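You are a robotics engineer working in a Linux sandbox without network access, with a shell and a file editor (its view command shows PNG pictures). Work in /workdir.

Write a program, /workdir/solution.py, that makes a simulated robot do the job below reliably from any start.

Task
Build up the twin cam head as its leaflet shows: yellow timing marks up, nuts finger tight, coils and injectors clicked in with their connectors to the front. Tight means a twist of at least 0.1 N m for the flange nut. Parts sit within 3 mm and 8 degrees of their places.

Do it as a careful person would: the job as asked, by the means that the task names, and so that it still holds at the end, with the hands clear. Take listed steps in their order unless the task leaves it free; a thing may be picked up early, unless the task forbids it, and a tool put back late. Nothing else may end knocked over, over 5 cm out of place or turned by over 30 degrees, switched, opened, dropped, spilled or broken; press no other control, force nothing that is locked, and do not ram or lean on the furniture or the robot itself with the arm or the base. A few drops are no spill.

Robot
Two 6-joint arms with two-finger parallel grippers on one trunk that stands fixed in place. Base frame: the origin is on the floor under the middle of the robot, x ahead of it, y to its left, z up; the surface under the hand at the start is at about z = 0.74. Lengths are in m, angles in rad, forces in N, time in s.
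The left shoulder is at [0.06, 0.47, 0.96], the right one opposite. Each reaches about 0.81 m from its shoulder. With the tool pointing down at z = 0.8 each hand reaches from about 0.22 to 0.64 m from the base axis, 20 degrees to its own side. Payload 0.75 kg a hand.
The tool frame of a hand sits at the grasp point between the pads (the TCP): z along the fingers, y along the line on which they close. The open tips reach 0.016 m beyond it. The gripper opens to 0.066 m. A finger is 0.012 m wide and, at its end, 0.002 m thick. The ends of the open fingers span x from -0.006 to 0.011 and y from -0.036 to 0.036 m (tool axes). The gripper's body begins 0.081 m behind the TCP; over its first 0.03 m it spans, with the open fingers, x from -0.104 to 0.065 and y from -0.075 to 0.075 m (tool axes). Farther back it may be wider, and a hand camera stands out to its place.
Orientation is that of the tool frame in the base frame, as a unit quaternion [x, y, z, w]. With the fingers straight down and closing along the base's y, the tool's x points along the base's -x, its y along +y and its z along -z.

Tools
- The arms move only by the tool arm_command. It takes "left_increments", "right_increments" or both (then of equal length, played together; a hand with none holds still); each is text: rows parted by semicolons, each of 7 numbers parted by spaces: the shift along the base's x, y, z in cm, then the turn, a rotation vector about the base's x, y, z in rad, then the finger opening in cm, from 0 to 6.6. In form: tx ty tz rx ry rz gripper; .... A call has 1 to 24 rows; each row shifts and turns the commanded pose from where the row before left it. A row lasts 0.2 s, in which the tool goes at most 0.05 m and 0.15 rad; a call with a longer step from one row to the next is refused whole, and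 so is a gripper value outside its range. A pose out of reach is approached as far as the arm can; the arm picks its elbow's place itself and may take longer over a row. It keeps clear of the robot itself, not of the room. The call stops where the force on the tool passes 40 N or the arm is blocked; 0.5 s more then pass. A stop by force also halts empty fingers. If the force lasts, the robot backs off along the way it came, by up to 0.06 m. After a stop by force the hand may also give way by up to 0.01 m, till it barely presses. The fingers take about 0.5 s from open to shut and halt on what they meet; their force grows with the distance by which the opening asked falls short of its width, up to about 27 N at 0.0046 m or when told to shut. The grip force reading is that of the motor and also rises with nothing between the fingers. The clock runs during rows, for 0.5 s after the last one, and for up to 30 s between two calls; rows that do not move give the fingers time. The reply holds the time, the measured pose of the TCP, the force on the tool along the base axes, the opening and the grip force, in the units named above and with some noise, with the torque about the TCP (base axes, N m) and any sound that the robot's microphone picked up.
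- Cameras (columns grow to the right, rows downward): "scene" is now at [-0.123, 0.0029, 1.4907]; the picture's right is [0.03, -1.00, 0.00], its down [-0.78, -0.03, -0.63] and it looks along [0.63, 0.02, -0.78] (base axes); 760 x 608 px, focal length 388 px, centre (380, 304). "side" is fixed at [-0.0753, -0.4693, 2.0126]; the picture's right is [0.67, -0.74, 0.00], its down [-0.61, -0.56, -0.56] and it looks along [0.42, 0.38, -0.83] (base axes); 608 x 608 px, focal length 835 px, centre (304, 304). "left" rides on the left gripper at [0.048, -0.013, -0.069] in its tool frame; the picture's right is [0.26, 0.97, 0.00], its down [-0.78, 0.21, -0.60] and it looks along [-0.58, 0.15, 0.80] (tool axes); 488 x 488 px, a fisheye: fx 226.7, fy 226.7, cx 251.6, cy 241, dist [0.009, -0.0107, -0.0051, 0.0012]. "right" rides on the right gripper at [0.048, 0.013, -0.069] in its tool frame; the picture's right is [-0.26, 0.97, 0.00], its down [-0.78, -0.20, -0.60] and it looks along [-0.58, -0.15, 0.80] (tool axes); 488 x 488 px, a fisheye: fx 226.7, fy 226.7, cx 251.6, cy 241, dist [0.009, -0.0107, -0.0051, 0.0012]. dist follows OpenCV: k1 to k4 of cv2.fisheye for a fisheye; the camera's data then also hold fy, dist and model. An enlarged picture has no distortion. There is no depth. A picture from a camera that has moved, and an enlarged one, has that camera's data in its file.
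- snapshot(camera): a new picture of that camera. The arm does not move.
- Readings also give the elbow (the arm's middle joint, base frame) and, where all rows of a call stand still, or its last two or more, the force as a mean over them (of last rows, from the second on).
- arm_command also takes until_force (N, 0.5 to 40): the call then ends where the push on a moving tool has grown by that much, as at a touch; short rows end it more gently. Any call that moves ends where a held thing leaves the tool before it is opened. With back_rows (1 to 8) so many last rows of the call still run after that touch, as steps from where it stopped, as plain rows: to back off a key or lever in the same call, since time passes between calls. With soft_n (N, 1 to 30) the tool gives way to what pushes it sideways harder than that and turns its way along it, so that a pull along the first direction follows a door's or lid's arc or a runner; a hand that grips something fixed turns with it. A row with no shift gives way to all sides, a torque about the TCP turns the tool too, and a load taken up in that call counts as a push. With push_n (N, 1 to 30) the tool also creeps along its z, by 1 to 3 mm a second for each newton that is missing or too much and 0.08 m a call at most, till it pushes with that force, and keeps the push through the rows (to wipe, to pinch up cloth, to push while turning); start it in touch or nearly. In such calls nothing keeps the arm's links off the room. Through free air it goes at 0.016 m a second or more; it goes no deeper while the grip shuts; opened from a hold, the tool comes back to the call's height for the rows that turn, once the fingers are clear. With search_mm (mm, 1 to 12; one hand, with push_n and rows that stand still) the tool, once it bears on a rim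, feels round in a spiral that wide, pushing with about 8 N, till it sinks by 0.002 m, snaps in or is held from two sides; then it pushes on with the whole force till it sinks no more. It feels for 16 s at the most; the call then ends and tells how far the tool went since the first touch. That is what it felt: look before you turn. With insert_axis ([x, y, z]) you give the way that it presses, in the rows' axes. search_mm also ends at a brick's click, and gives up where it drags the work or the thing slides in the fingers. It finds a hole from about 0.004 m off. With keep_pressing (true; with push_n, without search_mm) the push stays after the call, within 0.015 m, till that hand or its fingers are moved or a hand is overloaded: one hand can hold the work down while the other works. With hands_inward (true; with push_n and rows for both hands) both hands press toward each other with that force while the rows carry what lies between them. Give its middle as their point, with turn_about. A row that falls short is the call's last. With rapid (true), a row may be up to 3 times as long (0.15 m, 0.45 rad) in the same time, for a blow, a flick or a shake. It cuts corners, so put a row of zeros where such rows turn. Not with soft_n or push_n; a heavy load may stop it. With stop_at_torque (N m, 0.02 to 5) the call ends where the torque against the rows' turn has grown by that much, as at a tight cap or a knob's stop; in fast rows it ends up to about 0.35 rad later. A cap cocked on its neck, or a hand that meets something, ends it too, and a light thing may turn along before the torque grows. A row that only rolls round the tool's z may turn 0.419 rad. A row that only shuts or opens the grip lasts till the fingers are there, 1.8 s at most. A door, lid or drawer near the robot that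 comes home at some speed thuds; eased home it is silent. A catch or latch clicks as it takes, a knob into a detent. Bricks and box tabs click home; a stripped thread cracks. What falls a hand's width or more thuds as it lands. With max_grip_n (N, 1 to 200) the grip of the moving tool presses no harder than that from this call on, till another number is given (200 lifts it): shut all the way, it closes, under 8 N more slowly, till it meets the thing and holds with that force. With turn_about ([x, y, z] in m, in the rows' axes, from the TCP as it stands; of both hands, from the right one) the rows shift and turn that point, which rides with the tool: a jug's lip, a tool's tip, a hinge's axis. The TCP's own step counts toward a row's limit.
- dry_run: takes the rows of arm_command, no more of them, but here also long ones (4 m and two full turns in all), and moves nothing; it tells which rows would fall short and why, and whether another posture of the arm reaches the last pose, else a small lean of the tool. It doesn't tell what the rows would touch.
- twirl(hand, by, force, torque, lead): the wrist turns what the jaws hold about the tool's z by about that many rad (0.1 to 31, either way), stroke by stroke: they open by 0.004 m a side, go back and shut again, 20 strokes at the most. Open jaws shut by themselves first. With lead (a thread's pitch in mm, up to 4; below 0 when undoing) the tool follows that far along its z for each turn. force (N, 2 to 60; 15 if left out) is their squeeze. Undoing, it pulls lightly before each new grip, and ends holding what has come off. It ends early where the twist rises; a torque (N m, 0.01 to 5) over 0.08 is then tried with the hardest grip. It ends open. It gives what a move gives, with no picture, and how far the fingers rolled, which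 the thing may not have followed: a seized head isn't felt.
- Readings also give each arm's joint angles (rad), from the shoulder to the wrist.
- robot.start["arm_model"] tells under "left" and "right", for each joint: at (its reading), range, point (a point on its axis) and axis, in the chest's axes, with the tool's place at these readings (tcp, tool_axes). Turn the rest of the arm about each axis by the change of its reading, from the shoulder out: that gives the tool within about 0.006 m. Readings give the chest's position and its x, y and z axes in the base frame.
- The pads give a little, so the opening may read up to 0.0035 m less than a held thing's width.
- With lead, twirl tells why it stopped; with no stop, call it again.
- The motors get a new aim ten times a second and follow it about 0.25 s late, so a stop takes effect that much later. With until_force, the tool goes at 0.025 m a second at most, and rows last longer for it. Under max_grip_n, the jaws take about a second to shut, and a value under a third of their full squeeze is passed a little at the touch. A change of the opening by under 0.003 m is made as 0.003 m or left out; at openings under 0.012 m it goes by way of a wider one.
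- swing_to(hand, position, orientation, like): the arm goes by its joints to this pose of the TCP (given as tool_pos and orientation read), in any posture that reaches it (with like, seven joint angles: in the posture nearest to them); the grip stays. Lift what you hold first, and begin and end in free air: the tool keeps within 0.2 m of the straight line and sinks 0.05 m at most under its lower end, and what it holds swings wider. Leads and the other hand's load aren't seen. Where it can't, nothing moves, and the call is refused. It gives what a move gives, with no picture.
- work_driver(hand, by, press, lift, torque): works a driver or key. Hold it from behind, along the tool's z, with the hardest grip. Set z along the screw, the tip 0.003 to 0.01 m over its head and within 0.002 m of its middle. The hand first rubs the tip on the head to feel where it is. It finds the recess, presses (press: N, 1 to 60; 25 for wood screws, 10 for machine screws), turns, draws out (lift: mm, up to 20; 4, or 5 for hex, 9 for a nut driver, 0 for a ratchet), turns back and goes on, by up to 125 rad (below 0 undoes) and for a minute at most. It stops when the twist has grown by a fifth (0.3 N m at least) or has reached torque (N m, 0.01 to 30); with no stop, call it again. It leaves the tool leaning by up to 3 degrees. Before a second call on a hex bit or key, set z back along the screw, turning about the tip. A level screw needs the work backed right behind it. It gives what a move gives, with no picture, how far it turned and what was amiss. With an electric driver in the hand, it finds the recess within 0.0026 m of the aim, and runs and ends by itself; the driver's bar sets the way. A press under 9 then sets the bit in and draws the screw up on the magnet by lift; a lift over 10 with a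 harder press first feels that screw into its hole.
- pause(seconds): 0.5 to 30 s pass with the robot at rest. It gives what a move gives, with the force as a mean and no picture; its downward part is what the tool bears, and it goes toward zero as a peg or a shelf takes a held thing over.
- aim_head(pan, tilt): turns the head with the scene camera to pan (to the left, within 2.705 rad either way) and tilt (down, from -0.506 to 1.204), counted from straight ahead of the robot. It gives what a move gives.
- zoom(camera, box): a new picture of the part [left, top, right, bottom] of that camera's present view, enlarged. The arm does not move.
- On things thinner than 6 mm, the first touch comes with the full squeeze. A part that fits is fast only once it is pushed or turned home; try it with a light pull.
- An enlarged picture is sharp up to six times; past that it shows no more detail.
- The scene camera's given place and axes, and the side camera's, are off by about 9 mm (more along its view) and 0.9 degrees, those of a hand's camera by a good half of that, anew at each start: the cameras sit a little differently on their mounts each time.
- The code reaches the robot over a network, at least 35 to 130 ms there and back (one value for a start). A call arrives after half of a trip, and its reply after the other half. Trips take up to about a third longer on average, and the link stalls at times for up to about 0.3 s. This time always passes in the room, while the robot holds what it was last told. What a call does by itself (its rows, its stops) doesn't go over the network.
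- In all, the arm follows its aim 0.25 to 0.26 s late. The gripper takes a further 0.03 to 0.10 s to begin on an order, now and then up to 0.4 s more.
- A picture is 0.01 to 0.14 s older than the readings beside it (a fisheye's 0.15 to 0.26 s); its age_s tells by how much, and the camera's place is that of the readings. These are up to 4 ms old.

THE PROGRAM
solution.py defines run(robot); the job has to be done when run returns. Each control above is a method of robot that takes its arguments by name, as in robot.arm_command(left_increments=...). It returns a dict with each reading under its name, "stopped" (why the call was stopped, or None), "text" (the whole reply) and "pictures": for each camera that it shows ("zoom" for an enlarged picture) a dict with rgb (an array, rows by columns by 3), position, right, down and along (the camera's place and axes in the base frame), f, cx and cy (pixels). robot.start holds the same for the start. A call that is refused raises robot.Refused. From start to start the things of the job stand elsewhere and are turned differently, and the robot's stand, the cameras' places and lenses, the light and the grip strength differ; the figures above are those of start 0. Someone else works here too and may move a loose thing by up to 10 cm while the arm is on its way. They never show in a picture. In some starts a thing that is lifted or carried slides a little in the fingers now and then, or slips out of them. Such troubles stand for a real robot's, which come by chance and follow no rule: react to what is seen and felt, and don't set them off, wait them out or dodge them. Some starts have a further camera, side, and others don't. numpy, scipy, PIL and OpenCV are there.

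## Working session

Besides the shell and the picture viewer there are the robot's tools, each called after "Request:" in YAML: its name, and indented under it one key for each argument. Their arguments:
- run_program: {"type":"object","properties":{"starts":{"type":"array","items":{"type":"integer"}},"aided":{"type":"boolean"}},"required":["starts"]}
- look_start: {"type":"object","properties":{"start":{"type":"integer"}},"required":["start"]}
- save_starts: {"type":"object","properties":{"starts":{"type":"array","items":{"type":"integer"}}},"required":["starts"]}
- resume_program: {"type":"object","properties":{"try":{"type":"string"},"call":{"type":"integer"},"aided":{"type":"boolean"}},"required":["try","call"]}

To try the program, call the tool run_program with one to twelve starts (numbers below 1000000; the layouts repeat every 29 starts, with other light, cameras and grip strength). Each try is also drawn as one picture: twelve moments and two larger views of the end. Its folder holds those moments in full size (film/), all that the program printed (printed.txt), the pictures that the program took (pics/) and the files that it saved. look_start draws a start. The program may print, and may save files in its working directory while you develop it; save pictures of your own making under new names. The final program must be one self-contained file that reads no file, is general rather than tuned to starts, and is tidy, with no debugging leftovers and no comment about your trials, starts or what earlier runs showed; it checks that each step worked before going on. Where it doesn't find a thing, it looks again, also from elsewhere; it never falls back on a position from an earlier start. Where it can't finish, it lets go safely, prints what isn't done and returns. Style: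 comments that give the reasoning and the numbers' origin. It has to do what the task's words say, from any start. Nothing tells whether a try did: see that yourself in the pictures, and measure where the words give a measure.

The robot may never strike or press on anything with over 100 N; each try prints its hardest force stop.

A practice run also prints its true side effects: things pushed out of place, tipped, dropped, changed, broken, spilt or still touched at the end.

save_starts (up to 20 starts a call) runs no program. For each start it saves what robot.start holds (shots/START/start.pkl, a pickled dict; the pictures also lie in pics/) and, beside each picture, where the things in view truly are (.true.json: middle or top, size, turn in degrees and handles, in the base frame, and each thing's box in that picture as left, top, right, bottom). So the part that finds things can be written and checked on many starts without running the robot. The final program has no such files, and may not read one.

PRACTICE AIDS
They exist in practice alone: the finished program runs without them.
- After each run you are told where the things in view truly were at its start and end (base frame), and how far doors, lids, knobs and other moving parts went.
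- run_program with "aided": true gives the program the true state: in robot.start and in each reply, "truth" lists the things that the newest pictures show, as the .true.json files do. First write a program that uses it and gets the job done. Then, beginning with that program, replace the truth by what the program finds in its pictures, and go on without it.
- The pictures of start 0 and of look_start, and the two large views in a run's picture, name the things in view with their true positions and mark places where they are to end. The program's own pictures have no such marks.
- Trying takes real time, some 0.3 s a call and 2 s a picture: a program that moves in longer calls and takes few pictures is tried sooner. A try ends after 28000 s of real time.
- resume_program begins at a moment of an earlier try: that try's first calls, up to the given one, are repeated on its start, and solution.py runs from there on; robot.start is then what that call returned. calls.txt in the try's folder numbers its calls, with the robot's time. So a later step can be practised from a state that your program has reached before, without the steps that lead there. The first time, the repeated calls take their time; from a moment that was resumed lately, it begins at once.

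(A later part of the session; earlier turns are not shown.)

```bash
cd /workdir && cat src/j_job.py src/h_parts.py
```

```text
# ---------------------------------------------------------------- the job

class Job(Cell):
    """The leaflet's steps.  The head is within the left arm's reach only, so the right one fetches."""

    @property
    def area(self):
        """The kit lies round the head.  Farther off stands other work, with nuts of its own."""
        return self.head.T[:3, 3], 660

    def survey(self):
        """Find the kit with the scene camera; if something is missing, look again from another angle."""
        self.park(self.left, self.right)
        for pan, tilt in ((0, 0.85), (0.15, 0.75), (-0.15, 0.95)):
            self.scene = Scene(self.robot, pan, tilt)
            try:
                return self.find_kit(self.scene.tiles())
            except Trouble as trouble:
                log(trouble)
                missing = trouble
        raise missing

    def find_kit(self, tiles):
        views, self.things = [view for view, _ in tiles], []
        self.head, tray, stand, cradle = fixtures = [
            Body(name, np.eye(4), shape()) for name, shape in
            (("head", head_shape), ("tray", tray_shape), ("stand", stand_shape), ("cradle", cradle_shape))]
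        self.tappets = [Tappet(shift(x, y, 2.8), tray) for x in (28, -28) for y in (-78, -26, 26, 78)]
        self.injectors = [Injector(shift(0, y, 66.4), stand) for y in (82, 36)]
        self.coils = [Coil(shift(0, y, 109.2), stand) for y in (-18, -78)]
        self.camshafts = [Camshaft(shift(x, 0, 33.4), cradle) for x in (-32, 32)]
        stock = self.tappets + self.injectors + self.coils + self.camshafts
        for k, fixture in enumerate(fixtures):
            bodies = [fixture] + [part for part in stock if part.parent is fixture]
            plans = [Plan(view, middle, 360, 2) for view, middle in tiles]
            if not any(locate(plans, bodies, rests, self.things, 3, up=3 if k else 8) > 0.62
                       for rests in np.array_split(standing(3), 15)):
                raise Trouble(f"the {fixture.name} is nowhere to be seen")
            self.things += bodies
            q = self.scene.level(views, fixtures[:k + 1], self.things)
            log('level', fixture.name, '%.2f' % q, six(to_six(fixture.T)))
        for part in stock:
            part.attach(None)
        Fit(views, stock, {part: part.lying for part in stock}, self.things, (3, 2, 1.5, 1))
        for part in self.injectors + self.coils:
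            part.socket = part.T[:3, 3]
        self.marks = list(self.things)
        self.bridges, self.nuts = [Bridge(), Bridge()], [Nut() for _ in STUDS]
        for parts, step, yaws in ((self.bridges, 3, standing(3, 180)), (self.nuts, 1.2, standing(15, 60))):
            plans = [Plan(view, middle, 330, step) for view, middle in tiles]
            for part in parts:
                if locate(plans, [part], yaws, self.things, area=self.area) < part.plain - 0.05:
                    raise Trouble(f"a {part.name} is nowhere to be seen")
                log('found', part.name, six(to_six(shift(595, 125, 740) @ inv(self.head.T) @ part.T)))
                self.things.append(part)
        for shaft in self.camshafts:
            red, _, blue = views[1].colours(views[1].project(shaft.T[:3, 3] + 8 * Z))
            shaft.side = 1 if red > blue else -1       # blue goes to the inlet's side, red to the exhaust's
            log('band', red, blue)
        for parts in (self.camshafts, self.bridges, self.nuts):     # the near ones lie in the way of the far ones
            parts.sort(key=lambda part: part.centre[0])

    def calibrate(self):
        """Teach each arm where its hand truly is, from its camera's views of the kit."""
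        head = self.head.T[:3, 3]
        sights = {self.left: ((-145, 205, 190, -20, 15), (-65, 95, 190, -30, 35), (5, 25, 190, -45, 45)),
                  self.right: ((-175, -375, 190, 20, 20), (-75, -225, 190, 45, 35), (-55, -375, 160, 15, 25))}
        for arm, poses in sights.items():
            if find_camera_mount(arm).quality() < 0.7:
                raise Trouble(f"the {arm.side} camera does not show the fingers")
            arm.opening, good = 36, 0
            for *offset, azimuth, tilt in poses * 2:
                arm.go(pose(head + offset, aim(azimuth * DEG, tilt * DEG)))
                before = arm.hand.T
                fit = sight(arm, self.marks, arm.snapshot())
                log('sight', fit and round(fit.quality(), 2), six(difference(arm.hand.T, before)))
                if fit:
                    arm.seen(fit.covariance[arm.hand])
                    good += 1
                if good == 3:
                    break
            else:
                raise Trouble(f"the {arm.side} camera does not show the kit")
            self.park(arm)

    # -- the steps

    def fit_tappet(self, tappet, bore):
        """It is let go when 10 mm deep, and slides down the rest of its 13 mm."""
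        arm, seat = self.left, self.head.T @ shift(*bore, DECK - 13)
        if not tappet.placed:
            self.take(tappet, [shift(z=2) @ seat], tappet.fit)
            seat = shift(z=-2) @ self.best_turn(arm, tappet, shift(z=2) @ seat, inv(tappet.T))[0]
            self.put_in(arm, shift(z=13) @ seat, np.zeros(3), 9.5, tappet.gripped)
            tappet.placed = True
            self.let_go(arm, 35)
            arm.go(within_reach(arm, shift(z=20) @ arm.hand.T), pace=10)
        self.check_seated(arm, tappet, seat, (0.3, 0.3, 3, 0.02, 0.02, 0.001))

    def fit_camshaft(self, shaft, side):
        arm, seat = self.left, self.head.T @ shift(45 * side, 0, SADDLE)
        if not shaft.placed:
            self.take(shaft, [seat], shaft.fit)
            self.lay_in(shaft, seat)
            shaft.placed = True
            self.let_go(arm, 33)
        self.check_seated(arm, shaft, seat, (1, 1, 2, 0.01, 0.05, 0.01))

    def lay_in(self, shaft, seat):
        """Its flat tail meets its slot 14.5 mm above the saddles, with 2 mm of play, and 7 mm above them
        its thrust collars have as much between the bearing walls.  It is lined up before each."""
        arm, ends = self.left, np.array([(0, -115, 0), (0, 95, 0)])

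        def lower(heights, highest, within):
            for height in heights:
                arm.go(shift(z=height) @ seat @ inv(shaft.T), pace=4, free=height > 16)
                log('   lower', height, six(difference(shaft.world, seat)), arm.force)
                misses = apply(shaft.world, ends) - apply(seat, ends)
                if misses[:, 2].max() < highest and np.abs(misses[:, :2]).max() < within:
                    break
            return misses[:, 2].max() < highest

        travel(arm, shift(z=42) @ seat @ inv(shaft.T), self.others())
        for _ in range(5):
            self.look(arm, shaft, shaft.gripped)
            lower((32, 25, 22, 19, 20, 19), 23, 1.2)
            if lower((10, 9, 8), 12.5, 1.0) and lower((1, -1), 3, 2):
                return
            arm.go(shift(z=30) @ seat @ inv(shaft.T), pace=4, free=False)
        raise Trouble("the camshaft does not go in")

    def fit_bridge(self, bridge, y):
        arm, seat, rise = self.left, self.head.T @ shift(0, y, SADDLE), STUD_TIP - SADDLE
        if not bridge.placed:
            self.take(bridge, [seat], bridge.fit)
            seat = self.best_turn(arm, bridge, seat, inv(bridge.T))[0]
            self.put_in(arm, shift(z=rise) @ seat, np.array([(-70, 0, 0), (70, 0, 0)]), rise - 2, bridge.gripped)
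            bridge.placed = True
            self.let_go(arm, 28)
        self.check_seated(arm, bridge, seat, (1, 1, 2, 0.01, 0.02, 0.01))

    def plan_strokes(self, nut, seat):
        """The fingers' tilt, and the longest swing round the stud that the arm then manages with ease.
        Closing fingers turn a nut on by the 15 degrees that bring its flats in line, so a swing of 45
        degrees takes it from flat to flat."""
        arm, plans = self.left, []
        near = [b for b in self.others(nut) if np.linalg.norm(b.T[:3, 3] - seat[:3, 3]) < 200]
        for swing, tilt in itertools.product((45, 105), range(20, 57, 2)):
            hands = [shift(z=z) @ seat @ turn(a * swing * DEG * Z) @ nut_grasp(tilt) for a, z in ((-0.5, 0), (0, 8), (0.5, 8))]
            least = min(ease(arm, T) for T in hands)
            if least > 0:
                room = min(clearance(apply(T, hand_points(arm, 28)), near, 3) for T in hands)
                plans.append((min(least, 0.7) + swing / 400 * (least > 0.45) - (room < 1.5) - tilt / 2000, tilt, swing * DEG))
        if not plans:
            raise Trouble("a stud is out of reach")
        log(' strokes', max(plans)[:2], max(plans)[2] / DEG)
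        return max(plans)[1:]

    def fit_nut(self, nut, stud):
        arm, foot = self.left, apply(self.head.T, (*stud, SADDLE + BRIDGE_HEIGHT))
        seat = pose(foot, rot(arm.kinematics.bearing(foot) * Z))
        tilt, swing = self.plan_strokes(nut, seat)
        if nut.placed:
            nut.placed = self.inspect(arm, nut, nut.T, (0.3, 0.3, 2.5, 0.003, 0.003, 0.25))
            if not nut.placed:
                raise Trouble("the nut is not on its stud")
            nut.T = pose(foot + np.clip(nut.T[2, 3] - foot[2], 0, 7.5) * Z, nut.T[:3, :3])
            start = shift(z=nut.T[2, 3] - foot[2]) @ seat @ turn(swing / 2 * Z) @ nut_grasp(tilt)
            arm.opening = 28
            travel(arm, within_reach(arm, backed(start, 20)), self.others())
            arm.go(backed(start, 8), pace=6)
            arm.sink(np.zeros(3), start[:3, 3], 1.3, back=unit(backed(start, 1)[:3, 3] - start[:3, 3]), tries=5)
        else:
            self.take(nut, [], [nut_grasp(min(tilt, 54))])
            self.start_nut(nut, seat)
        try:
            self.run_down(nut, seat, nut_grasp(tilt), swing)
        finally:
            self.let_go(arm, 28)

    def start_nut(self, nut, seat):
        """Its chamfer takes the stud's tip 2 mm deep, before the threads meet."""
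        arm, tip = self.left, STUD_TIP - SADDLE - BRIDGE_HEIGHT
        self.put_in(arm, shift(z=tip) @ seat, np.zeros(3), 1.0, nut.gripped, within=0.6)
        arm.slide(nut.T[:3, 3], (0, 0, -2), free=False)
        self.look(arm, nut, nut.gripped)
        miss = difference(nut.world, shift(z=tip - 2) @ seat)
        log('  ON?', six(miss))
        if miss[2] > 1.3 or np.linalg.norm(miss[:2]) > 2.5:
            arm.go(shift(z=14) @ arm.hand.T, pace=5, free=False)
            raise Trouble("the nut is not on its stud")
        nut.attach(None)
        arm.held, nut.placed, nut.T = None, True, shift(z=tip - 2) @ seat

    def run_down(self, nut, seat, grasp, swing):
        """Turn the nut, stroke by stroke, till it is down and stays put while the fingers are dragged
        round its corners.  That takes about 0.2 N m, and forces them apart by up to 2 mm."""
        arm, foot, middle = self.left, seat[:3, 3], yaw_of(seat)
        height, unseen, seen, stuck, last, bias = nut.T[2, 3] - foot[2], 0.0, None, 0, False, np.zeros(3)
        for count in range(90):
            # The last strokes end at two angles in turn: a nut that follows them can't look unmoved.
            last = last or height < 0.5
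            angle = wrap(azimuth_of(arm.hand.T) - middle) + swing / 2 - 14 * DEG * (last and count % 2)
            while angle > 5 * DEG and ease(arm, about(foot, -angle) @ arm.hand.T) < -0.2:
                angle -= 3 * DEG
            arm.orbit(arm.hand.T, foot, -angle, PITCH * angle / (2 * np.pi), free=False, opening=0, push=np.r_[-Z, 0, 0, 0])
            if not NUT_FLATS - 3.5 < arm.width < NUT_FLATS + 3:     # it measures 15 mm across its corners
                raise Trouble("the fingers missed the nut")
            forced, drop, yaw = arm.width > NUT_FLATS, PITCH * (angle + 15 * DEG) / (2 * np.pi), azimuth_of(arm.hand.T)
            height, unseen = max(height - drop, 0), unseen + drop
            nut.T = pose(foot + height * Z, rot(yaw * Z))
            log('  stroke %.0f w %.1f h %.1f' % (angle / DEG, arm.width, height), 't', arm.reply['t'], end=' ')
            if height < 1.0:
                swing = 45 * DEG
            goal = shift(z=height) @ seat @ turn(swing / 2 * Z) @ grasp
            back = wrap(middle - azimuth_of(arm.hand.T)) + swing / 2
            arm.orbit(about(foot, -back) @ shift(*bias) @ goal, foot, back, opening=28)
            bias = np.clip(bias - 0.4 * (arm.hand.T - goal)[:3, 3], -2, 2)
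            log('back', (arm.hand.T - goal)[:3, 3])
            if unseen > PITCH or forced or last:
                unseen = 0.0
                if self.look(arm, nut, (0.3, 0.3, 0.7, 0.003, 0.003, 0.25)) < 0.35:
                    raise Trouble("the nut is not on its stud")
                height = max(height + np.clip(nut.T[2, 3] - foot[2] - 0.3 - height, -0.7, 0.7), 0)     # it looks 0.3 mm too high
                last = (last or forced) and height < 1.2
                unmoved = last and seen is not None and abs(wrap(yaw_of(nut.T) - seen, 60 * DEG)) < 5 * DEG
                stuck, seen = (stuck + 1) * unmoved, yaw_of(nut.T)
                log('   height %.2f seen %.2f yaw %.0f' % (height, nut.T[2, 3] - foot[2], seen / DEG), stuck, nut_truth(self, arm, foot))
                goal = shift(z=height) @ seat @ turn(swing / 2 * Z) @ grasp
                if stuck == 2:
                    log('  TIGHT')
                    return
            for _ in range(3):
                if np.linalg.norm((goal - arm.hand.T)[:3, 3]) > 1.8:
                    arm.slide(np.zeros(3), (goal - arm.hand.T)[:3, 3], upright=1)
        raise Trouble("the nut does not get tight")

    def click_in(self, part, rim):
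        """Push an injector or a coil down its bore till it is heard to snap in: first while holding it, and
        since it slides through the pads at about 20 N, then on its top."""
        arm, mouth = self.left, self.head.T @ shift(*rim) @ shift(z=part.length)
        seat, doubts = shift(z=-part.depth) @ mouth, (0.5, 0.5, 3, 0.01, 0.01, 0.05)
        if not part.placed:
            self.take(part, [mouth, seat], part.fit)
            # Its dark tip shows well against the bench, but not against the bore.
            travel(arm, shift(-105, 155, 67 + part.length) @ self.head.T @ inv(part.T), self.others())
            self.look(arm, part, part.gripped)
            self.put_in(arm, mouth, -part.length * Z, min(part.depth - 4, 19), (0.3, 0.1, 0.3, 0.002, 0.002, 0.005), within=0.5)
            part.placed, arm.heard = True, ""
            for short in (14, 3, -1):
                if part.world[2, 3] > seat[2, 3] + short + 1:
                    arm.go(shift(z=short) @ seat @ inv(part.T), pace=6, free=False)
                    log('   deeper', six(difference(part.world, seat)), arm.force)
            arm.snap_in(apply(part.T, -40 * Z), (8, 13, 17, 20))
            self.let_go(arm, part.opening - 2)
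        self.check_seated(arm, part, seat, doubts, proud=6)
        if "snap" not in arm.heard:
            self.push_down(arm, part, (5, 10, 15, 19, 22, 25, 27, 29, 29))
            self.check_seated(arm, part, seat, doubts)
        if "snap" not in arm.heard:
            raise Trouble(f"the {part.name} did not click")
        arm.heard = ""

    # -- the whole

    def steps(self):
        return ([(self.fit_tappet, *pair) for pair in zip(self.tappets, BORES)]
                + [(self.fit_camshaft, shaft, shaft.side) for shaft in self.camshafts]
                + [(self.fit_bridge, *pair) for pair in zip(self.bridges, (-95, 95))]
                + [(self.fit_nut, *pair) for pair in zip(self.nuts, STUDS)]
                + [(self.click_in, part, (*port, BOSS_TOP)) for part, port in zip(self.injectors, PORTS)]
                + [(self.click_in, part, (*well, WELL_TOP)) for part, well in zip(self.coils, WELLS)])

    def do(self, step, part, place):
        for attempt in range(8):
            log('=====', step.__name__, place, 'attempt', attempt, 't', max(self.left.reply['t'], self.right.reply['t']), 'call', self.robot.n)
            try:
                self.free_hands(keep=None if attempt % 3 == 0 else part)
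                if attempt == 2:        # perhaps something else has been moved, and is in the way
                    for other in self.camshafts + self.bridges + self.nuts:
                        if not (other is part or other.placed or other in self.marks):
                            self.find(other)
                if not part.placed and part is not self.left.held and (attempt or part not in self.marks):
                    self.find(part)
                return step(part, place)
            except Trouble as trouble:
                log('TROUBLE', trouble, truth_of(self, part))
        raise Trouble(f"the {part.name} could not be fitted")

    def free_hands(self, keep=None):
        """Let go of what is in its seat and put down the rest; the left hand may keep one part."""
        for arm in (self.left, self.right):
            if arm.held and arm.held.placed:
                self.let_go(arm, arm.held.opening - 2)
            elif arm.held and not (arm.held is keep and arm is self.left):
                arm.go(within_reach(arm, shift(z=20) @ arm.hand.T), pace=6, free=False)
                self.put_down(arm)


# ---------------------------------------------------------------- the loose parts

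def hold(point, tilt, azimuth=0.0):
    """The hand's pose with the lowest spot of its pads at that point."""
    return pose(point, aim(azimuth * DEG, tilt * DEG)) @ shift(x=-4 * np.clip(tilt / 25, -1, 1))


def spins(count):
    return [turn(2 * np.pi * k / count * Z) for k in range(count)]


def flip(z):
    """End for end, about that height."""
    return shift(z=2 * z) @ turn(np.pi * Y)


class Part(Body):
    """A loose thing, with the grasps (poses of the hand in its frame) to fetch it and to fit it."""

    turns = spins(1)        # those that leave it looking the same
    weight = 0.0            # in N, where the joints feel it
    height = 0.0            # of the middle of its top over its origin
    pitch = 0.0             # by which its y rises when it lies on the bench
    stage_yaw = 0.0         # how it is put down for the left hand
    lying = (2, 2, 0.3, 0.003, 0.003, 0.05)        # doubts about its pose before it is picked up
    gripped = (1, 0.5, 1, 0.02, 0.04, 0.03)        # and in the fingers
    plain = 0.6             # the least share of its edges that shows when it is there
    fetch = []
    # For when it has fallen: the turns that lay it down, its rolls about its length that look much alike,
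    # the leans (in degrees) at which it may be let go, and the height at which it is then gripped.
    falls, rolls, leans, waist = [], spins(1), (0,), 0.0
    narrower = 0            # by how much less than to take it the fingers open to put it down
    socket = None           # its place in the stand, if it can't stand on the bench
    placed = False          # whether it has been let go at its seat
    fallen = False          # whether it has dropped or toppled since it was last seen
    askew = False           # whether it rests on something else than the flat bench

    def __init__(self, T=np.eye(4), parent=None):
        super().__init__(self.name, T, self.shape, parent)
        points = self.shape.rows[:, :3]
        self.middle = (points.min(0) + points.max(0)) / 2
        self.reach = np.linalg.norm(points - self.middle, axis=1).max()
        self.home = self.world      # where it was last picked up

    @property
    def centre(self):
        return apply(self.world, self.middle)

    @property
    def top(self):
        return apply(self.world, self.height * Z)

    def on_bench(self, T, spot=(0, 0)):
        """Turned like T, with its middle over that spot and its lowest corner on the bench."""
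        T = shift(*spot, 0) @ shift(*-apply(T, self.middle)) @ T
        return shift(z=BENCH - apply(T, self.shape.corners)[:, 2].min()) @ T

    def keel(self, grasp):
        """The frame, in its own, whose y is the axis about which this grasp can right it."""
        return turn(azimuth_of(grasp) * Z)

    def righting_grasps(self):
        """Fingers closing level across its waist, at any tilt."""
        up = self.T[2, :3]
        frames = spins(12) if abs(up[2]) > 0.9 else [turn(np.arctan2(up[1], up[0]) * Z) @ S for S in spins(2)]
        return [frame @ pose(self.waist * Z, aim(0, tilt * DEG)) @ shift(z=self.widths[0] / 8)
                for frame in frames for tilt in range(-176, 180, 6)]


class Tappet(Part):
    name, shape, turns, widths, opening = "tappet", tappet_shape(), spins(24), (27.9,), 38
    height = TAPPET_HEIGHT
    lying, gripped, plain = (1.5, 1.5, 0.3, 0.005, 0.005, 0.001), (1, 1, 1, 0.04, 0.04, 0.001), 0.55
    falls, rolls, leans, waist = [turn(90 * DEG * X)], [np.eye(4), flip(12)], (0, 10, 20, 90), 12.0
    fetch = [hold((0, 0, 12), tilt) for tilt in (0, 10, 20, 30)]
    fit = [hold((0, 0, 15), tilt) for tilt in range(10, 46, 5)]


def shaft_grasp(tilt, lean, way):
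    """Across the coloured band, the fingers tipped round the shaft and leaning that way along it."""
    along = unit((np.tan(tilt * DEG), way * np.tan(lean * DEG), -1))
    closing = way * unit(np.cross(Y, along))
    return pose((0, 2, 0), np.c_[np.cross(closing, along), closing, along]) @ shift(z=7)


class Camshaft(Part):
    name, shape, widths, opening, weight = "camshaft", camshaft_shape(), (21,), 34, 6.0
    height = 10.5
    pitch = 4 * DEG         # it lies on its sprocket and its last cam
    rolls, leans = [turn(angle * DEG * Y) for angle in range(0, 360, 20)], range(0, 121, 10)
    lying, gripped, plain = (2, 2, 1, 0.01, 0.08, 0.02), (1, 1, 1, 0.04, 0.04, 0.02), 0.55
    fetch = [shaft_grasp(tilt, lean, 1) for tilt in (46, 41, 36) for lean in (0, 5, 10)]
    fit = [shaft_grasp(tilt, lean, -1) for tilt in (40, 36, 32, 28) for lean in (0, 5, 10)]

    def keel(self, grasp):
        return np.eye(4)

    def righting_grasps(self):
        return [turn(tilt * DEG * Y) @ shaft_grasp(0, lean, way) for tilt in range(0, 360, 6) for lean in (0, 15) for way in (-1, 1)]


class Bridge(Part):
    name, shape, turns, widths, opening, weight = "bridge", bridge_shape(), spins(2), (18,), 32, 1.0
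    height, stage_yaw = BRIDGE_HEIGHT, -30 * DEG
    lying, gripped, plain = (2.5, 2.5, 0.5, 0.003, 0.003, 0.03), (1, 0.5, 1, 0.02, 0.04, 0.015), 0.7
    fetch = [hold((x, 0, 6), tilt) for x in (0, 20, -20) for tilt in (0, 10, 20, 30)]
    fit = [hold((x, 0, 8), tilt) for x in (0, -10, -20) for tilt in range(10, 47, 6)]
    rolls = [shift(z=9) @ turn(k * 90 * DEG * X) @ shift(z=-9) for k in range(4)]
    # Its section is square, so from 35 degrees it drops back; the lower finger then has little room.
    leans, narrower = (0, 35, 90, 125, 180), 8

    def keel(self, grasp):
        return turn(90 * DEG * Z)

    def righting_grasps(self):
        return [roll @ S @ hold((x, 0, 7), tilt) for roll in self.rolls for S in self.turns
                for x in (0, 24, -24, 68, -68) for tilt in (0, 15, 30)]


def nut_grasp(tilt):
    return hold((tilt / 28, 0, 4.5), tilt)


class Nut(Part):
    name, shape, turns, widths, opening = "nut", nut_shape(), spins(6), (NUT_FLATS, 15), 26
    height, stage_yaw = NUT_HEIGHT, -30 * DEG
    lying, gripped, plain = (2, 2, 0.3, 0.003, 0.003, 0.1), (1, 0.5, 1, 0.02, 0.03, 0.03), 0.55
    falls, rolls, leans, waist = [turn(100 * DEG * X), flip(0)], spins(1), (0, 10, 20, 30, 100), 7.0
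    fetch = [hold((0, 0, 5.5), tilt) for tilt in (0, 10, 20, 30)]


class Injector(Part):
    name, shape, widths, opening = "injector", injector_shape(), (17.4,), 28
    lying, gripped = (1.5, 1.5, 1, 0.02, 0.02, 0.05), (1, 0.5, 1, 0.03, 0.03, 0.03)
    length, depth = INJECTOR_LENGTH, 16.0       # how deep its tip goes in
    falls, rolls, leans, waist = [turn(90 * DEG * X)], [S @ F for S in spins(4) for F in (np.eye(4), flip(-30))], (0, 90), -43.0
    # With steeper fingers the camera would miss its tip.
    fit = [hold((0, 0, -25), tilt, azimuth) for azimuth in (0, -12, 12) for tilt in range(25, 46, 5)]


class Coil(Part):
    name, shape, widths, opening = "coil", coil_shape(), (21, 29.5), 43
    lying, gripped = Injector.lying, Injector.gripped
    length, depth = COIL_LENGTH, 59.5
    falls, rolls, leans, waist = [turn(88 * DEG * X)], spins(4), (0, 88), -58.0
    fit = [hold((0, 0, -14), tilt) for tilt in range(25, 51, 5)]
```

```bash
cd /workdir && cat src/e_arm.py
```

```text
class Calibration:
    """Where the hand truly is at given joint readings.  Nearly all of the error lies in the six
    joints' zeros, the arm's foot and the gripper's seat; these are learnt from the hand's pictures.

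    The hand's frame lies midway between the middles of the fingertips, with the tool's axes."""

    DOUBTS = np.r_[np.array([2, 1.5, 2, 4, 3, 3]) * DEG, 13, 13, 5, np.array([0.4, 0.4, 1.2]) * DEG,
                   5, 5, 5, np.full(3, 1.2 * DEG)]
    REST = as_covariance([0.4] * 3 + [0.2 * DEG] * 3)      # what these 18 numbers leave unexplained
    TIPS = shift(5.5, 0, 15.5)

    def __init__(self, kinematics):
        self.kinematics = kinematics
        self.errors, self.covariance = np.zeros(18), np.diag(self.DOUBTS ** 2)
        self.sightings = []

    def parts(self):
        middle = pose((550, 0, 850))        # turning the foot about the work keeps its errors apart
        return middle @ from_six(self.errors[6:12]) @ inv(middle), self.TIPS @ from_six(self.errors[12:])

    def predict(self, q):
        """The hand's pose, and how it changes (in its own axes) with each of the errors."""
        foot, seat = self.parts()
        tool, points, axes = self.kinematics.chain(q + self.errors[:6])
        T = foot @ tool @ seat
        points = apply(foot, np.vstack([points, [(550, 0, 850)] * 3]))
        axes = np.vstack([axes @ foot[:3, :3].T, np.eye(3)])
        R = T[:3, :3]
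        turns = np.hstack([np.cross(axes, T[:3, 3] - points) @ R, axes @ R])
        return T, np.vstack([turns[:6], np.hstack([R, np.zeros((3, 3))]), turns[6:], np.eye(6)]).T

    def joints_for(self, hand, near):
        foot, seat = self.parts()
        q = self.kinematics.inverse(inv(foot) @ hand @ inv(seat), near + self.errors[:6])
        return None if q is None else q - self.errors[:6]

    def doubt(self, q):
        slopes = self.predict(q)[1]
        return slopes @ self.covariance @ slopes.T + self.REST

    def learn(self, q, hand, covariance):
        if len(self.sightings) >= 60:       # the most alike one goes, so that many postures keep their say
            del self.sightings[np.argmin([np.linalg.norm(s[0] - q) for s in self.sightings])]
        self.sightings.append((q, hand, np.linalg.inv(covariance + self.REST)))
        for k in range(4 if len(self.sightings) < 8 else 1):
            normal, pull = np.diag(self.DOUBTS ** -2.0), -self.errors / self.DOUBTS ** 2
            for q, hand, weight in self.sightings:
                T, slopes = self.predict(q)
                miss = to_six(inv(T) @ hand)
                if k or len(self.sightings) >= 8:       # a picture that was misread loses its say
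                    weight = weight / (1 + miss @ weight @ miss / 20)
                normal += slopes.T @ weight @ slopes
                pull += slopes.T @ weight @ miss
            self.covariance = np.linalg.inv(normal)
            self.errors = self.errors + self.covariance @ pull


class Trouble(Exception):
    """A step did not work out."""


class Drive:
    """The command of an arm's joints, and where it leaves them.

    Each joint is a spring with dry friction: it rests until its command has crossed a band whose
    middle is offset by the arm's weight.  The numbers come from a few hundred small test moves."""

    STIFFNESS = np.array([43, 265, 227, 37, 37, 10.4]) * 1000.0     # N mm per rad
    # The sag per mm of lever of the elbow, the wrist and the tool; the friction grows with it.
    SAG = np.array([[0, 13.7, 0, 0, 0, 0], [0, 24, 24.7, 0, 0, 0], [0, 12.3, 12.7, 0, 17, 0]]) * 1e-6
    BAND, GROWTH = np.array([4.6, 1.4, 4.7, 1.7, 1.4, 5]) / 1000, np.array([0, 0.565, 0.33, 0, 0.4, 0])
    # Every shift lands a little off.  So does every turn, and that error stays till the next turn.
    SHIFT_SCATTER, TURN_SCATTER = 0.35, 0.003

    def __init__(self, kinematics, q):
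        self.kinematics, self.load = kinematics, 0.0
        self.stray, self.scale = np.zeros(3), np.ones(6)
        self.covariance = np.diag(np.r_[np.zeros(9), 0.2, 0.05, 0.1, 0.2, 0.2, 0.1] ** 2)      # command, stray, scale
        self.lose(q)

    def slack(self, q):
        """The middle and the half width of each joint's band."""
        T, points, axes = self.kinematics.chain(q)
        levers = [np.sum(axes * np.cross(p - points, -Z), 1) for p in (points[2], points[4], T[:3, 3])]
        sag = -np.sum(self.SAG * levers, 0) - self.load * levers[2] / self.STIFFNESS
        return sag, (self.BAND + self.GROWTH * np.abs(sag)) * self.scale

    def strain(self, q):
        """The torque of the arm's weight and its load on the shoulder, in N m."""
        return -self.slack(q)[0][1] * self.STIFFNESS[1] / 1000

    def to_joints(self, q):
        return np.linalg.inv(self.kinematics.jacobian(q)[1])

    def lead(self, q):
        """How far each joint's command lies from the middle of its band."""
        return self.command + self.to_joints(q)[:, 3:] @ self.stray - q - self.slack(q)[0]

    def forget(self, part, covariance):
        self.covariance[part], self.covariance[:, part] = 0, 0
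        self.covariance[part, part] = covariance

    def lose(self, q):
        """The robot has changed the command by itself."""
        sag, band = self.slack(q)
        self.command = q + sag
        self.forget(slice(6), np.diag((2 * band + 0.005) ** 2))

    def carry(self, load, q):
        before = self.slack(q)[0]
        self.load = load
        self.covariance[:6, :6] += np.diag((0.3 * (self.slack(q)[0] - before)) ** 2)

    def sent(self, command, turned):
        self.covariance[:6, :6] += np.diag(0.0002 ** 2 + (0.003 * (command - self.command)) ** 2)
        self.command = command
        if turned:
            self.stray = np.zeros(3)
            self.forget(slice(6, 9), np.eye(3) * self.TURN_SCATTER ** 2)

    def learn(self, q, ways):
        """In free air every joint rests within its band, and one that has just crept along a known
        way (1 or -1) rests at its edge."""
        band, to_joints, lead = self.slack(q)[1], self.to_joints(q), self.lead(q)
        ways = np.where((ways == 0) & (np.abs(lead) > band), np.sign(lead), ways)
        used = np.flatnonzero(ways)
        slopes = np.c_[np.eye(6), to_joints[:, 3:], -np.diag(ways * band / self.scale)][used]
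        noise = self.SHIFT_SCATTER ** 2 * to_joints[used, :3] @ to_joints[used, :3].T + 0.001 ** 2 * np.eye(len(used))
        gain = self.covariance @ slopes.T @ np.linalg.inv(slopes @ self.covariance @ slopes.T + noise)
        change = gain @ (ways * band - lead)[used]
        self.covariance -= gain @ slopes @ self.covariance
        self.command, self.stray = self.command + change[:6], self.stray + change[6:9]
        self.scale = np.clip(self.scale + change[9:], 0.6, 1.5)


class Arm:
    """One arm with its gripper and camera."""

    heard = ""  # DEV

    def __init__(self, robot, side):
        self.robot, self.side, start = robot, side, robot.start
        chest = pose(np.array(start["chest position"]) * 1000, squared(np.array(start["chest axes"]).T))
        self.kinematics = Kinematics(start["arm_model"][side], chest)
        self.calibration = Calibration(self.kinematics)
        self.hand = Body("hand", np.eye(4))
        self.fingers = [Body("finger", np.eye(4), finger_shape(s), self.hand) for s in (-1, 1)]
        self.rest, self.rest_at = np.zeros(6), np.zeros(3)
        self.heard = ""         # the sounds since this was last cleared
        self.read(start)
        self.drive = Drive(self.kinematics, self.q)
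        seen = start["pictures"][side]
        self.camera = Body("camera", inv(self.hand.T) @ camera_pose(seen), parent=self.hand)
        self.opening = min(self.width, 66.0)
        self.held = None
        self.random = np.random.default_rng(0)

    # -- where it is

    def read(self, reply):
        side = self.side
        self.reply = reply
        self.heard += str(reply.get("heard") or "")
        self.width = reply[side + "_gripper_width"] * 1000
        self.force = np.array(reply[side + "_force"], float)
        for s, finger in zip((-1, 1), self.fingers):
            finger.T = shift(0, s * self.width / 2, 0)
        # The joint readings come in steps of 0.1 degree; the tool's position is ten times finer.
        q = np.array(reply[side + "_joint angles"])[JOINTS]
        tool = pose(np.array(reply[side + "_tool_pos"]) * 1000, Rotation.from_quat(reply[side + "_orientation"]).as_matrix())
        T, J = self.kinematics.jacobian(q)
        weighted = J.T * np.repeat([(0.0006 / 0.08) ** 2, 1], 3)
        self.q = q + np.linalg.solve(weighted @ J + np.eye(6), weighted @ difference(tool, T))
        T = self.calibration.predict(self.q)[0]
        self.hand.T = T @ from_six(self.rest_near(T))

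    def rest_near(self, T):
        """What the last picture showed beyond the calibration holds only near where it was taken."""
        return self.rest * np.exp(-(np.linalg.norm(T[:3, 3] - self.rest_at) / 120) ** 2)

    def seen(self, covariance):
        """A picture has just put the hand where it truly is."""
        if covariance is not None:
            self.calibration.learn(self.q, self.hand.T.copy(), covariance)
        self.rest = to_six(inv(self.calibration.predict(self.q)[0]) @ self.hand.T)
        self.rest_at = self.hand.T[:3, 3].copy()

    def joints_for(self, hand, near=None):
        return self.calibration.joints_for(hand @ inv(from_six(self.rest_near(hand))), self.q if near is None else near)

    # -- moving

    def play(self, steps, command, hold=2, opening=None, **options):
        """Send these steps of the commanded pose, which end at that command of the joints.  Given
        an opening, the fingers go there first."""
        rows = [np.r_[s[:3] / 10, s[3:]] for s in steps] + [np.zeros(6)] * hold
        if opening is not None:
            self.opening, rows = opening, [np.zeros(6)] + rows
        short = False
        for first in range(0, len(rows), 24):
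            text = ";".join(" ".join(f"{v:.5f}" for v in (*row, self.opening / 10)) for row in rows[first:first + 24])
            self.read(self.robot.arm_command(**{self.side + "_increments": text}, **options))
            if self.held and self.width < min(self.held.widths) - 4.5:
                self.lost()
            if self.reply["stopped"]:
                log('   STOPPED', self.reply["stopped"], self.force)
                self.drive.lose(self.q)
                return False
            short |= "out of reach" in self.reply["text"]
        self.drive.sent(command, np.abs(rows)[:, 3:].sum() > 0.01)
        if short:
            log('   SHORT')
            self.drive.lose(self.q)
        return True

    def lost(self):
        part, self.held = self.held, None
        part.attach(None)
        log('   LOST', part.name, six(to_six(part.T)), self.reply["stopped"], self.reply.get("heard"), 't', self.reply['t'])
        if not part.placed:
            part.T, part.fallen = part.home, True
        self.drive.carry(0.0, self.q)
        self.drive.lose(self.q)
        raise Trouble(f"the {part.name} slipped out of the fingers")

    def steps_through(self, commands, longest=49):
        poses = [self.kinematics.forward(c) for c in commands]
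        steps = []
        for before, after in zip(poses, poses[1:]):
            step = difference(after, before)
            n = int(max(np.linalg.norm(step[:3]) / longest, np.linalg.norm(step[3:]) / 0.148)) + 1
            steps += [step / n] * n
        return steps

    def spared(self, poses):
        """Under a camshaft the shoulder stalls when it has to rise against more than 10.4 N m.  Beyond
        9.8 N m it is kept from rising, and the elbow and wrist do the lifting by rolling the shaft."""
        def rolled(angle):
            return T @ self.held.T @ turn(angle * Y) @ inv(self.held.T)

        def shoulder(angle):
            found = self.joints_for(rolled(angle), q)
            return np.inf if found is None else found[1]

        q, roll, result = self.q, 0.0, []
        for k, T in enumerate(poses + poses[-1:] * 30):
            spare = 9.8 - self.drive.strain(q)
            if k >= len(poses) and (roll == 0 or spare < 0):
                break
            highest = q[1] - (0.008 + 0.016 * spare) * (spare > 0)
            low, roll = max(0.0, roll - 0.06), roll + 0.3
            if shoulder(low) >= highest:
                roll = low
            while roll - low > 1e-5:
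                middle = (low + roll) / 2
                low, roll = (low, middle) if shoulder(middle) >= highest else (middle, roll)
            result.append(rolled(roll))
            q = self.joints_for(result[-1], q)
            if q is None:
                break
        return result

    def follow(self, poses, free=True, push=np.zeros(6), longest=49, **options):
        """Take the hand through these poses, one a row, with a steady push (N and N mm) if asked.
        Each joint's slack is taken up as it sets off or turns back."""
        drive, path = self.drive, [self.q]
        commands, lead = [drive.command], drive.lead(self.q)
        for T in self.spared(poses) if drive.load > 3 else poses:
            q = self.joints_for(T, path[-1])
            if q is None or np.abs(q - path[-1]).max() > 0.9:
                raise Trouble(f"the {self.side} arm does not reach {T[:3, 3].round()}")
            sag, band = drive.slack(q)
            lead = np.clip(np.clip(lead, -band, band) + band * (q - path[-1]) / 0.001, -band, band)
            commands.append(q + sag + lead + self.kinematics.jacobian(q)[1].T @ push / drive.STIFFNESS)
            path.append(q)
        done = self.play(self.steps_through(commands, longest), commands[-1], **options)
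        if free and not done:
            raise Trouble(f"the {self.side} arm was stopped on its way")
        if free:                # a fast joint overshoots its edge
            gentle = np.abs(np.diff(path, axis=0)).max() < 0.03
            drive.learn(self.q, np.sign(lead) * (gentle & (np.sign(lead) * (self.q - path[0]) > 0.003) & (np.abs(lead) >= band)))
        return done

    def go(self, *goals, pace=30.0, **options):
        """Straight from goal to goal at so many mm a row, easing in and out.  Under a load a jerk
        shows as a force, and the stop that follows would let the arm sag, so it goes slower then."""
        poses, before, pace = [], self.hand.T, min(pace, 13 if self.drive.load else pace)
        for goal in goals:
            way = difference(goal, before)
            rows = max(np.linalg.norm(way[:3]) / pace, np.linalg.norm(way[3:]) / min(0.11, pace / 150))
            n = int(np.ceil(rows + 1.5)) if rows > 0.3 else 1
            pacing = np.minimum(np.minimum(np.arange(n, 0, -1) / 3, np.arange(1, n + 1) / 2), 1)
            poses += [moved(before, way * s) for s in np.cumsum(pacing) / pacing.sum()]
            before = goal
        return self.follow(poses, longest=49 if self.drive.load > 3 else min(49, 1.6 * pace), **options)

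    def orbit(self, start, point, angle, drop=0.0, **options):
        """Swing the hand from that pose round the vertical through a point."""
        n = int(abs(angle) / 0.125) + 2
        pacing = np.minimum(np.minimum(np.arange(n, 0, -1), np.arange(1, n + 1)) / 2, 1)
        return self.follow([shift(z=-drop * s) @ about(point, angle * s) @ start for s in np.cumsum(pacing) / pacing.sum()], **options)

    def slide(self, points, by, upright=0.5, pace=6.0, free=True, **options):
        """Shift these points of the hand by rows that don't turn, as they land the most precisely.
        Each row is the one of many that is expected to miss least, given the scatter and the slack;
        a miss in height counts `upright` times as much as one across."""
        drive, points = self.drive, np.reshape(points, (-1, 3))
        by = np.broadcast_to(by, points.shape)
        n = max(1, int(np.ceil(np.linalg.norm(by.mean(0)) / pace)))
        q, before, command, lead, steps = self.q, self.q, drive.command, drive.lead(self.q), []
        start = apply(self.calibration.predict(q)[0], points)
        band, to_joints = drive.slack(q)[1], drive.to_joints(q)
        draws = self.random.normal(size=(24, 18))
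        errors = draws[:, :15] @ np.linalg.cholesky(drive.covariance + 1e-12 * np.eye(15)).T
        scatter = errors[:, :6] + np.c_[drive.SHIFT_SCATTER * draws[:, 15:], errors[:, 6:9]] @ to_joints.T
        scatter = np.vstack([scatter, -scatter])[:, None]
        weights = np.tile((1, 1, upright), len(points)) / np.sqrt(len(points))
        for k in range(1, n + 1):
            T, slopes = self.calibration.predict(q)
            wanted = start + by * k / n - apply(T, points)
            effect = np.vstack([T[:3, :3] @ (slopes[:3, :6] + np.cross(slopes[3:, :6].T, p).T) for p in points])
            to_joints, step = drive.to_joints(command)[:, :3], wanted.mean(0)
            for spread in (8, 3, 1.2, 0.5):
                tries = np.vstack([step, step + self.random.normal(0, spread, (200, 3))])
                total = lead + scatter + tries @ to_joints.T
                misses = ((total - np.clip(total, -band, band)) @ effect.T - wanted.ravel()) * weights
                step = tries[np.argmin(np.sum(misses ** 2, 2).mean(0) + 0.001 * np.sum((tries - wanted.mean(0)) ** 2, 1))]
            total = lead + to_joints @ step
            lead = np.clip(total, -band, band)
            q = q + total - lead
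            command = self.kinematics.inverse(shift(*step) @ self.kinematics.forward(command), command)
            if command is None:
                raise Trouble(f"the {self.side} arm is at the end of its reach")
            steps.append(np.r_[step, 0, 0, 0])
        done = self.play(steps, command, **options)
        note(slide=(by.mean(0), (apply(self.calibration.predict(q)[0], points) - start).mean(0), (apply(self.calibration.predict(self.q)[0], points) - start).mean(0), free))
        if done and free:
            drive.learn(self.q, np.sign(self.q - before) * (np.abs(self.q - before) > 0.002))
        return done

    def sink(self, points, goals, within, above=0.0, back=Z, tries=10):
        """Bring these points of the hand down to a little above their goals and that near across.
        The way is corrected while going down, since joints that keep their way are the most exact."""
        for _ in range(tries):
            misses = np.reshape(goals - apply(self.hand.T, points), (-1, 3))
            across = misses - np.outer(misses @ back, back)
            height, off = -np.max(misses @ back) - above, np.linalg.norm(across.mean(0))
            if off < within and -1.0 < height < 1.3:
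                return True
            rise = -max(height * 0.6, min(height, 2.5)) if height > 0.5 else 0.5 - height + 2.5 * (off > within)
            self.slide(points, across + rise * back)
        return False

    def press(self, point, down, round=0.0, over=None):
        """Push down at a point of the hand with so many N, and sideways in a circle with so many.  Given
        a pose, the hand is drawn back over it.  A plain shift would skid outwards, as the wrist gives way
        more than the shoulder; and of what the shoulder and elbow are asked, four fifths arrive."""
        q = self.q if over is None else self.joints_for(shift(z=self.hand.T[2, 3] - over[2, 3]) @ over)
        q = self.q if q is None else q
        drive, (T, J) = self.drive, self.kinematics.jacobian(q)
        (sag, band), lever = drive.slack(q), apply(self.hand.T, point) - self.hand.T[:3, 3] + T[:3, :3] @ Calibration.TIPS[:3, 3]
        angles = np.arange(9) * np.pi / 4 if round else []
        commands = [drive.command]
        for force in [(0, 0, -down / 2), *[(round * np.cos(a), round * np.sin(a), -down) for a in angles], (0, 0, -down)]:
            spring = J.T @ np.r_[force, np.cross(lever, force)] / drive.STIFFNESS / (1, 0.8, 0.8, 1, 1, 1)
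            commands.append(q + sag + spring + np.clip(5 * spring, -band, band))
        return self.play(self.steps_through(commands), commands[-1])

    def snap_in(self, point, forces):
        """Push down harder and harder till a snap is heard, then ease off."""
        start = self.hand.T
        for force in forces:
            if "snap" not in self.heard:
                self.press(point, force, over=start)
                log('   press', force, six(difference(self.hand.T, start)), self.force, self.heard)
        self.press(point, 1, over=start)

    def bear(self, load):
        """Stand still with the joints' springs carrying so many N at the fingers, and no more."""
        self.drive.carry(load, self.q)
        commands = [self.drive.command, self.q + self.drive.slack(self.q)[0]]
        return self.play(self.steps_through(commands), commands[-1])

    def grip(self, opening, **options):
        return self.play([], self.drive.command, opening=opening, **options)

    # -- looking

    def snapshot(self):
        """The picture is a quarter of a second old, so the arm must have come to rest first."""
        self.read(self.robot.pause(seconds=0.5))
        return View(self.robot.snapshot(camera=self.side)["pictures"][self.side], self.camera)

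    def zoom(self, view, middle, span):
        return zoom(self.robot, self.side, view, middle, span)


def camera_pose(picture):
    axes = np.array([picture["right"], picture["down"], picture["along"]]).T
    return pose(np.array(picture["position"]) * 1000, squared(axes))


def zoom(robot, name, view, middle, span):
    """An enlarged picture, so many pixels of the view wide, round that pixel."""
    half = np.array([1, view.size[1] / view.size[0]]) * span / 2
    middle = np.clip(middle, half, view.size - half)
    box = [float(v) for v in np.r_[middle - half, middle + half]]
    return View(robot.zoom(camera=name, box=box)["pictures"]["zoom"], view.camera)
```

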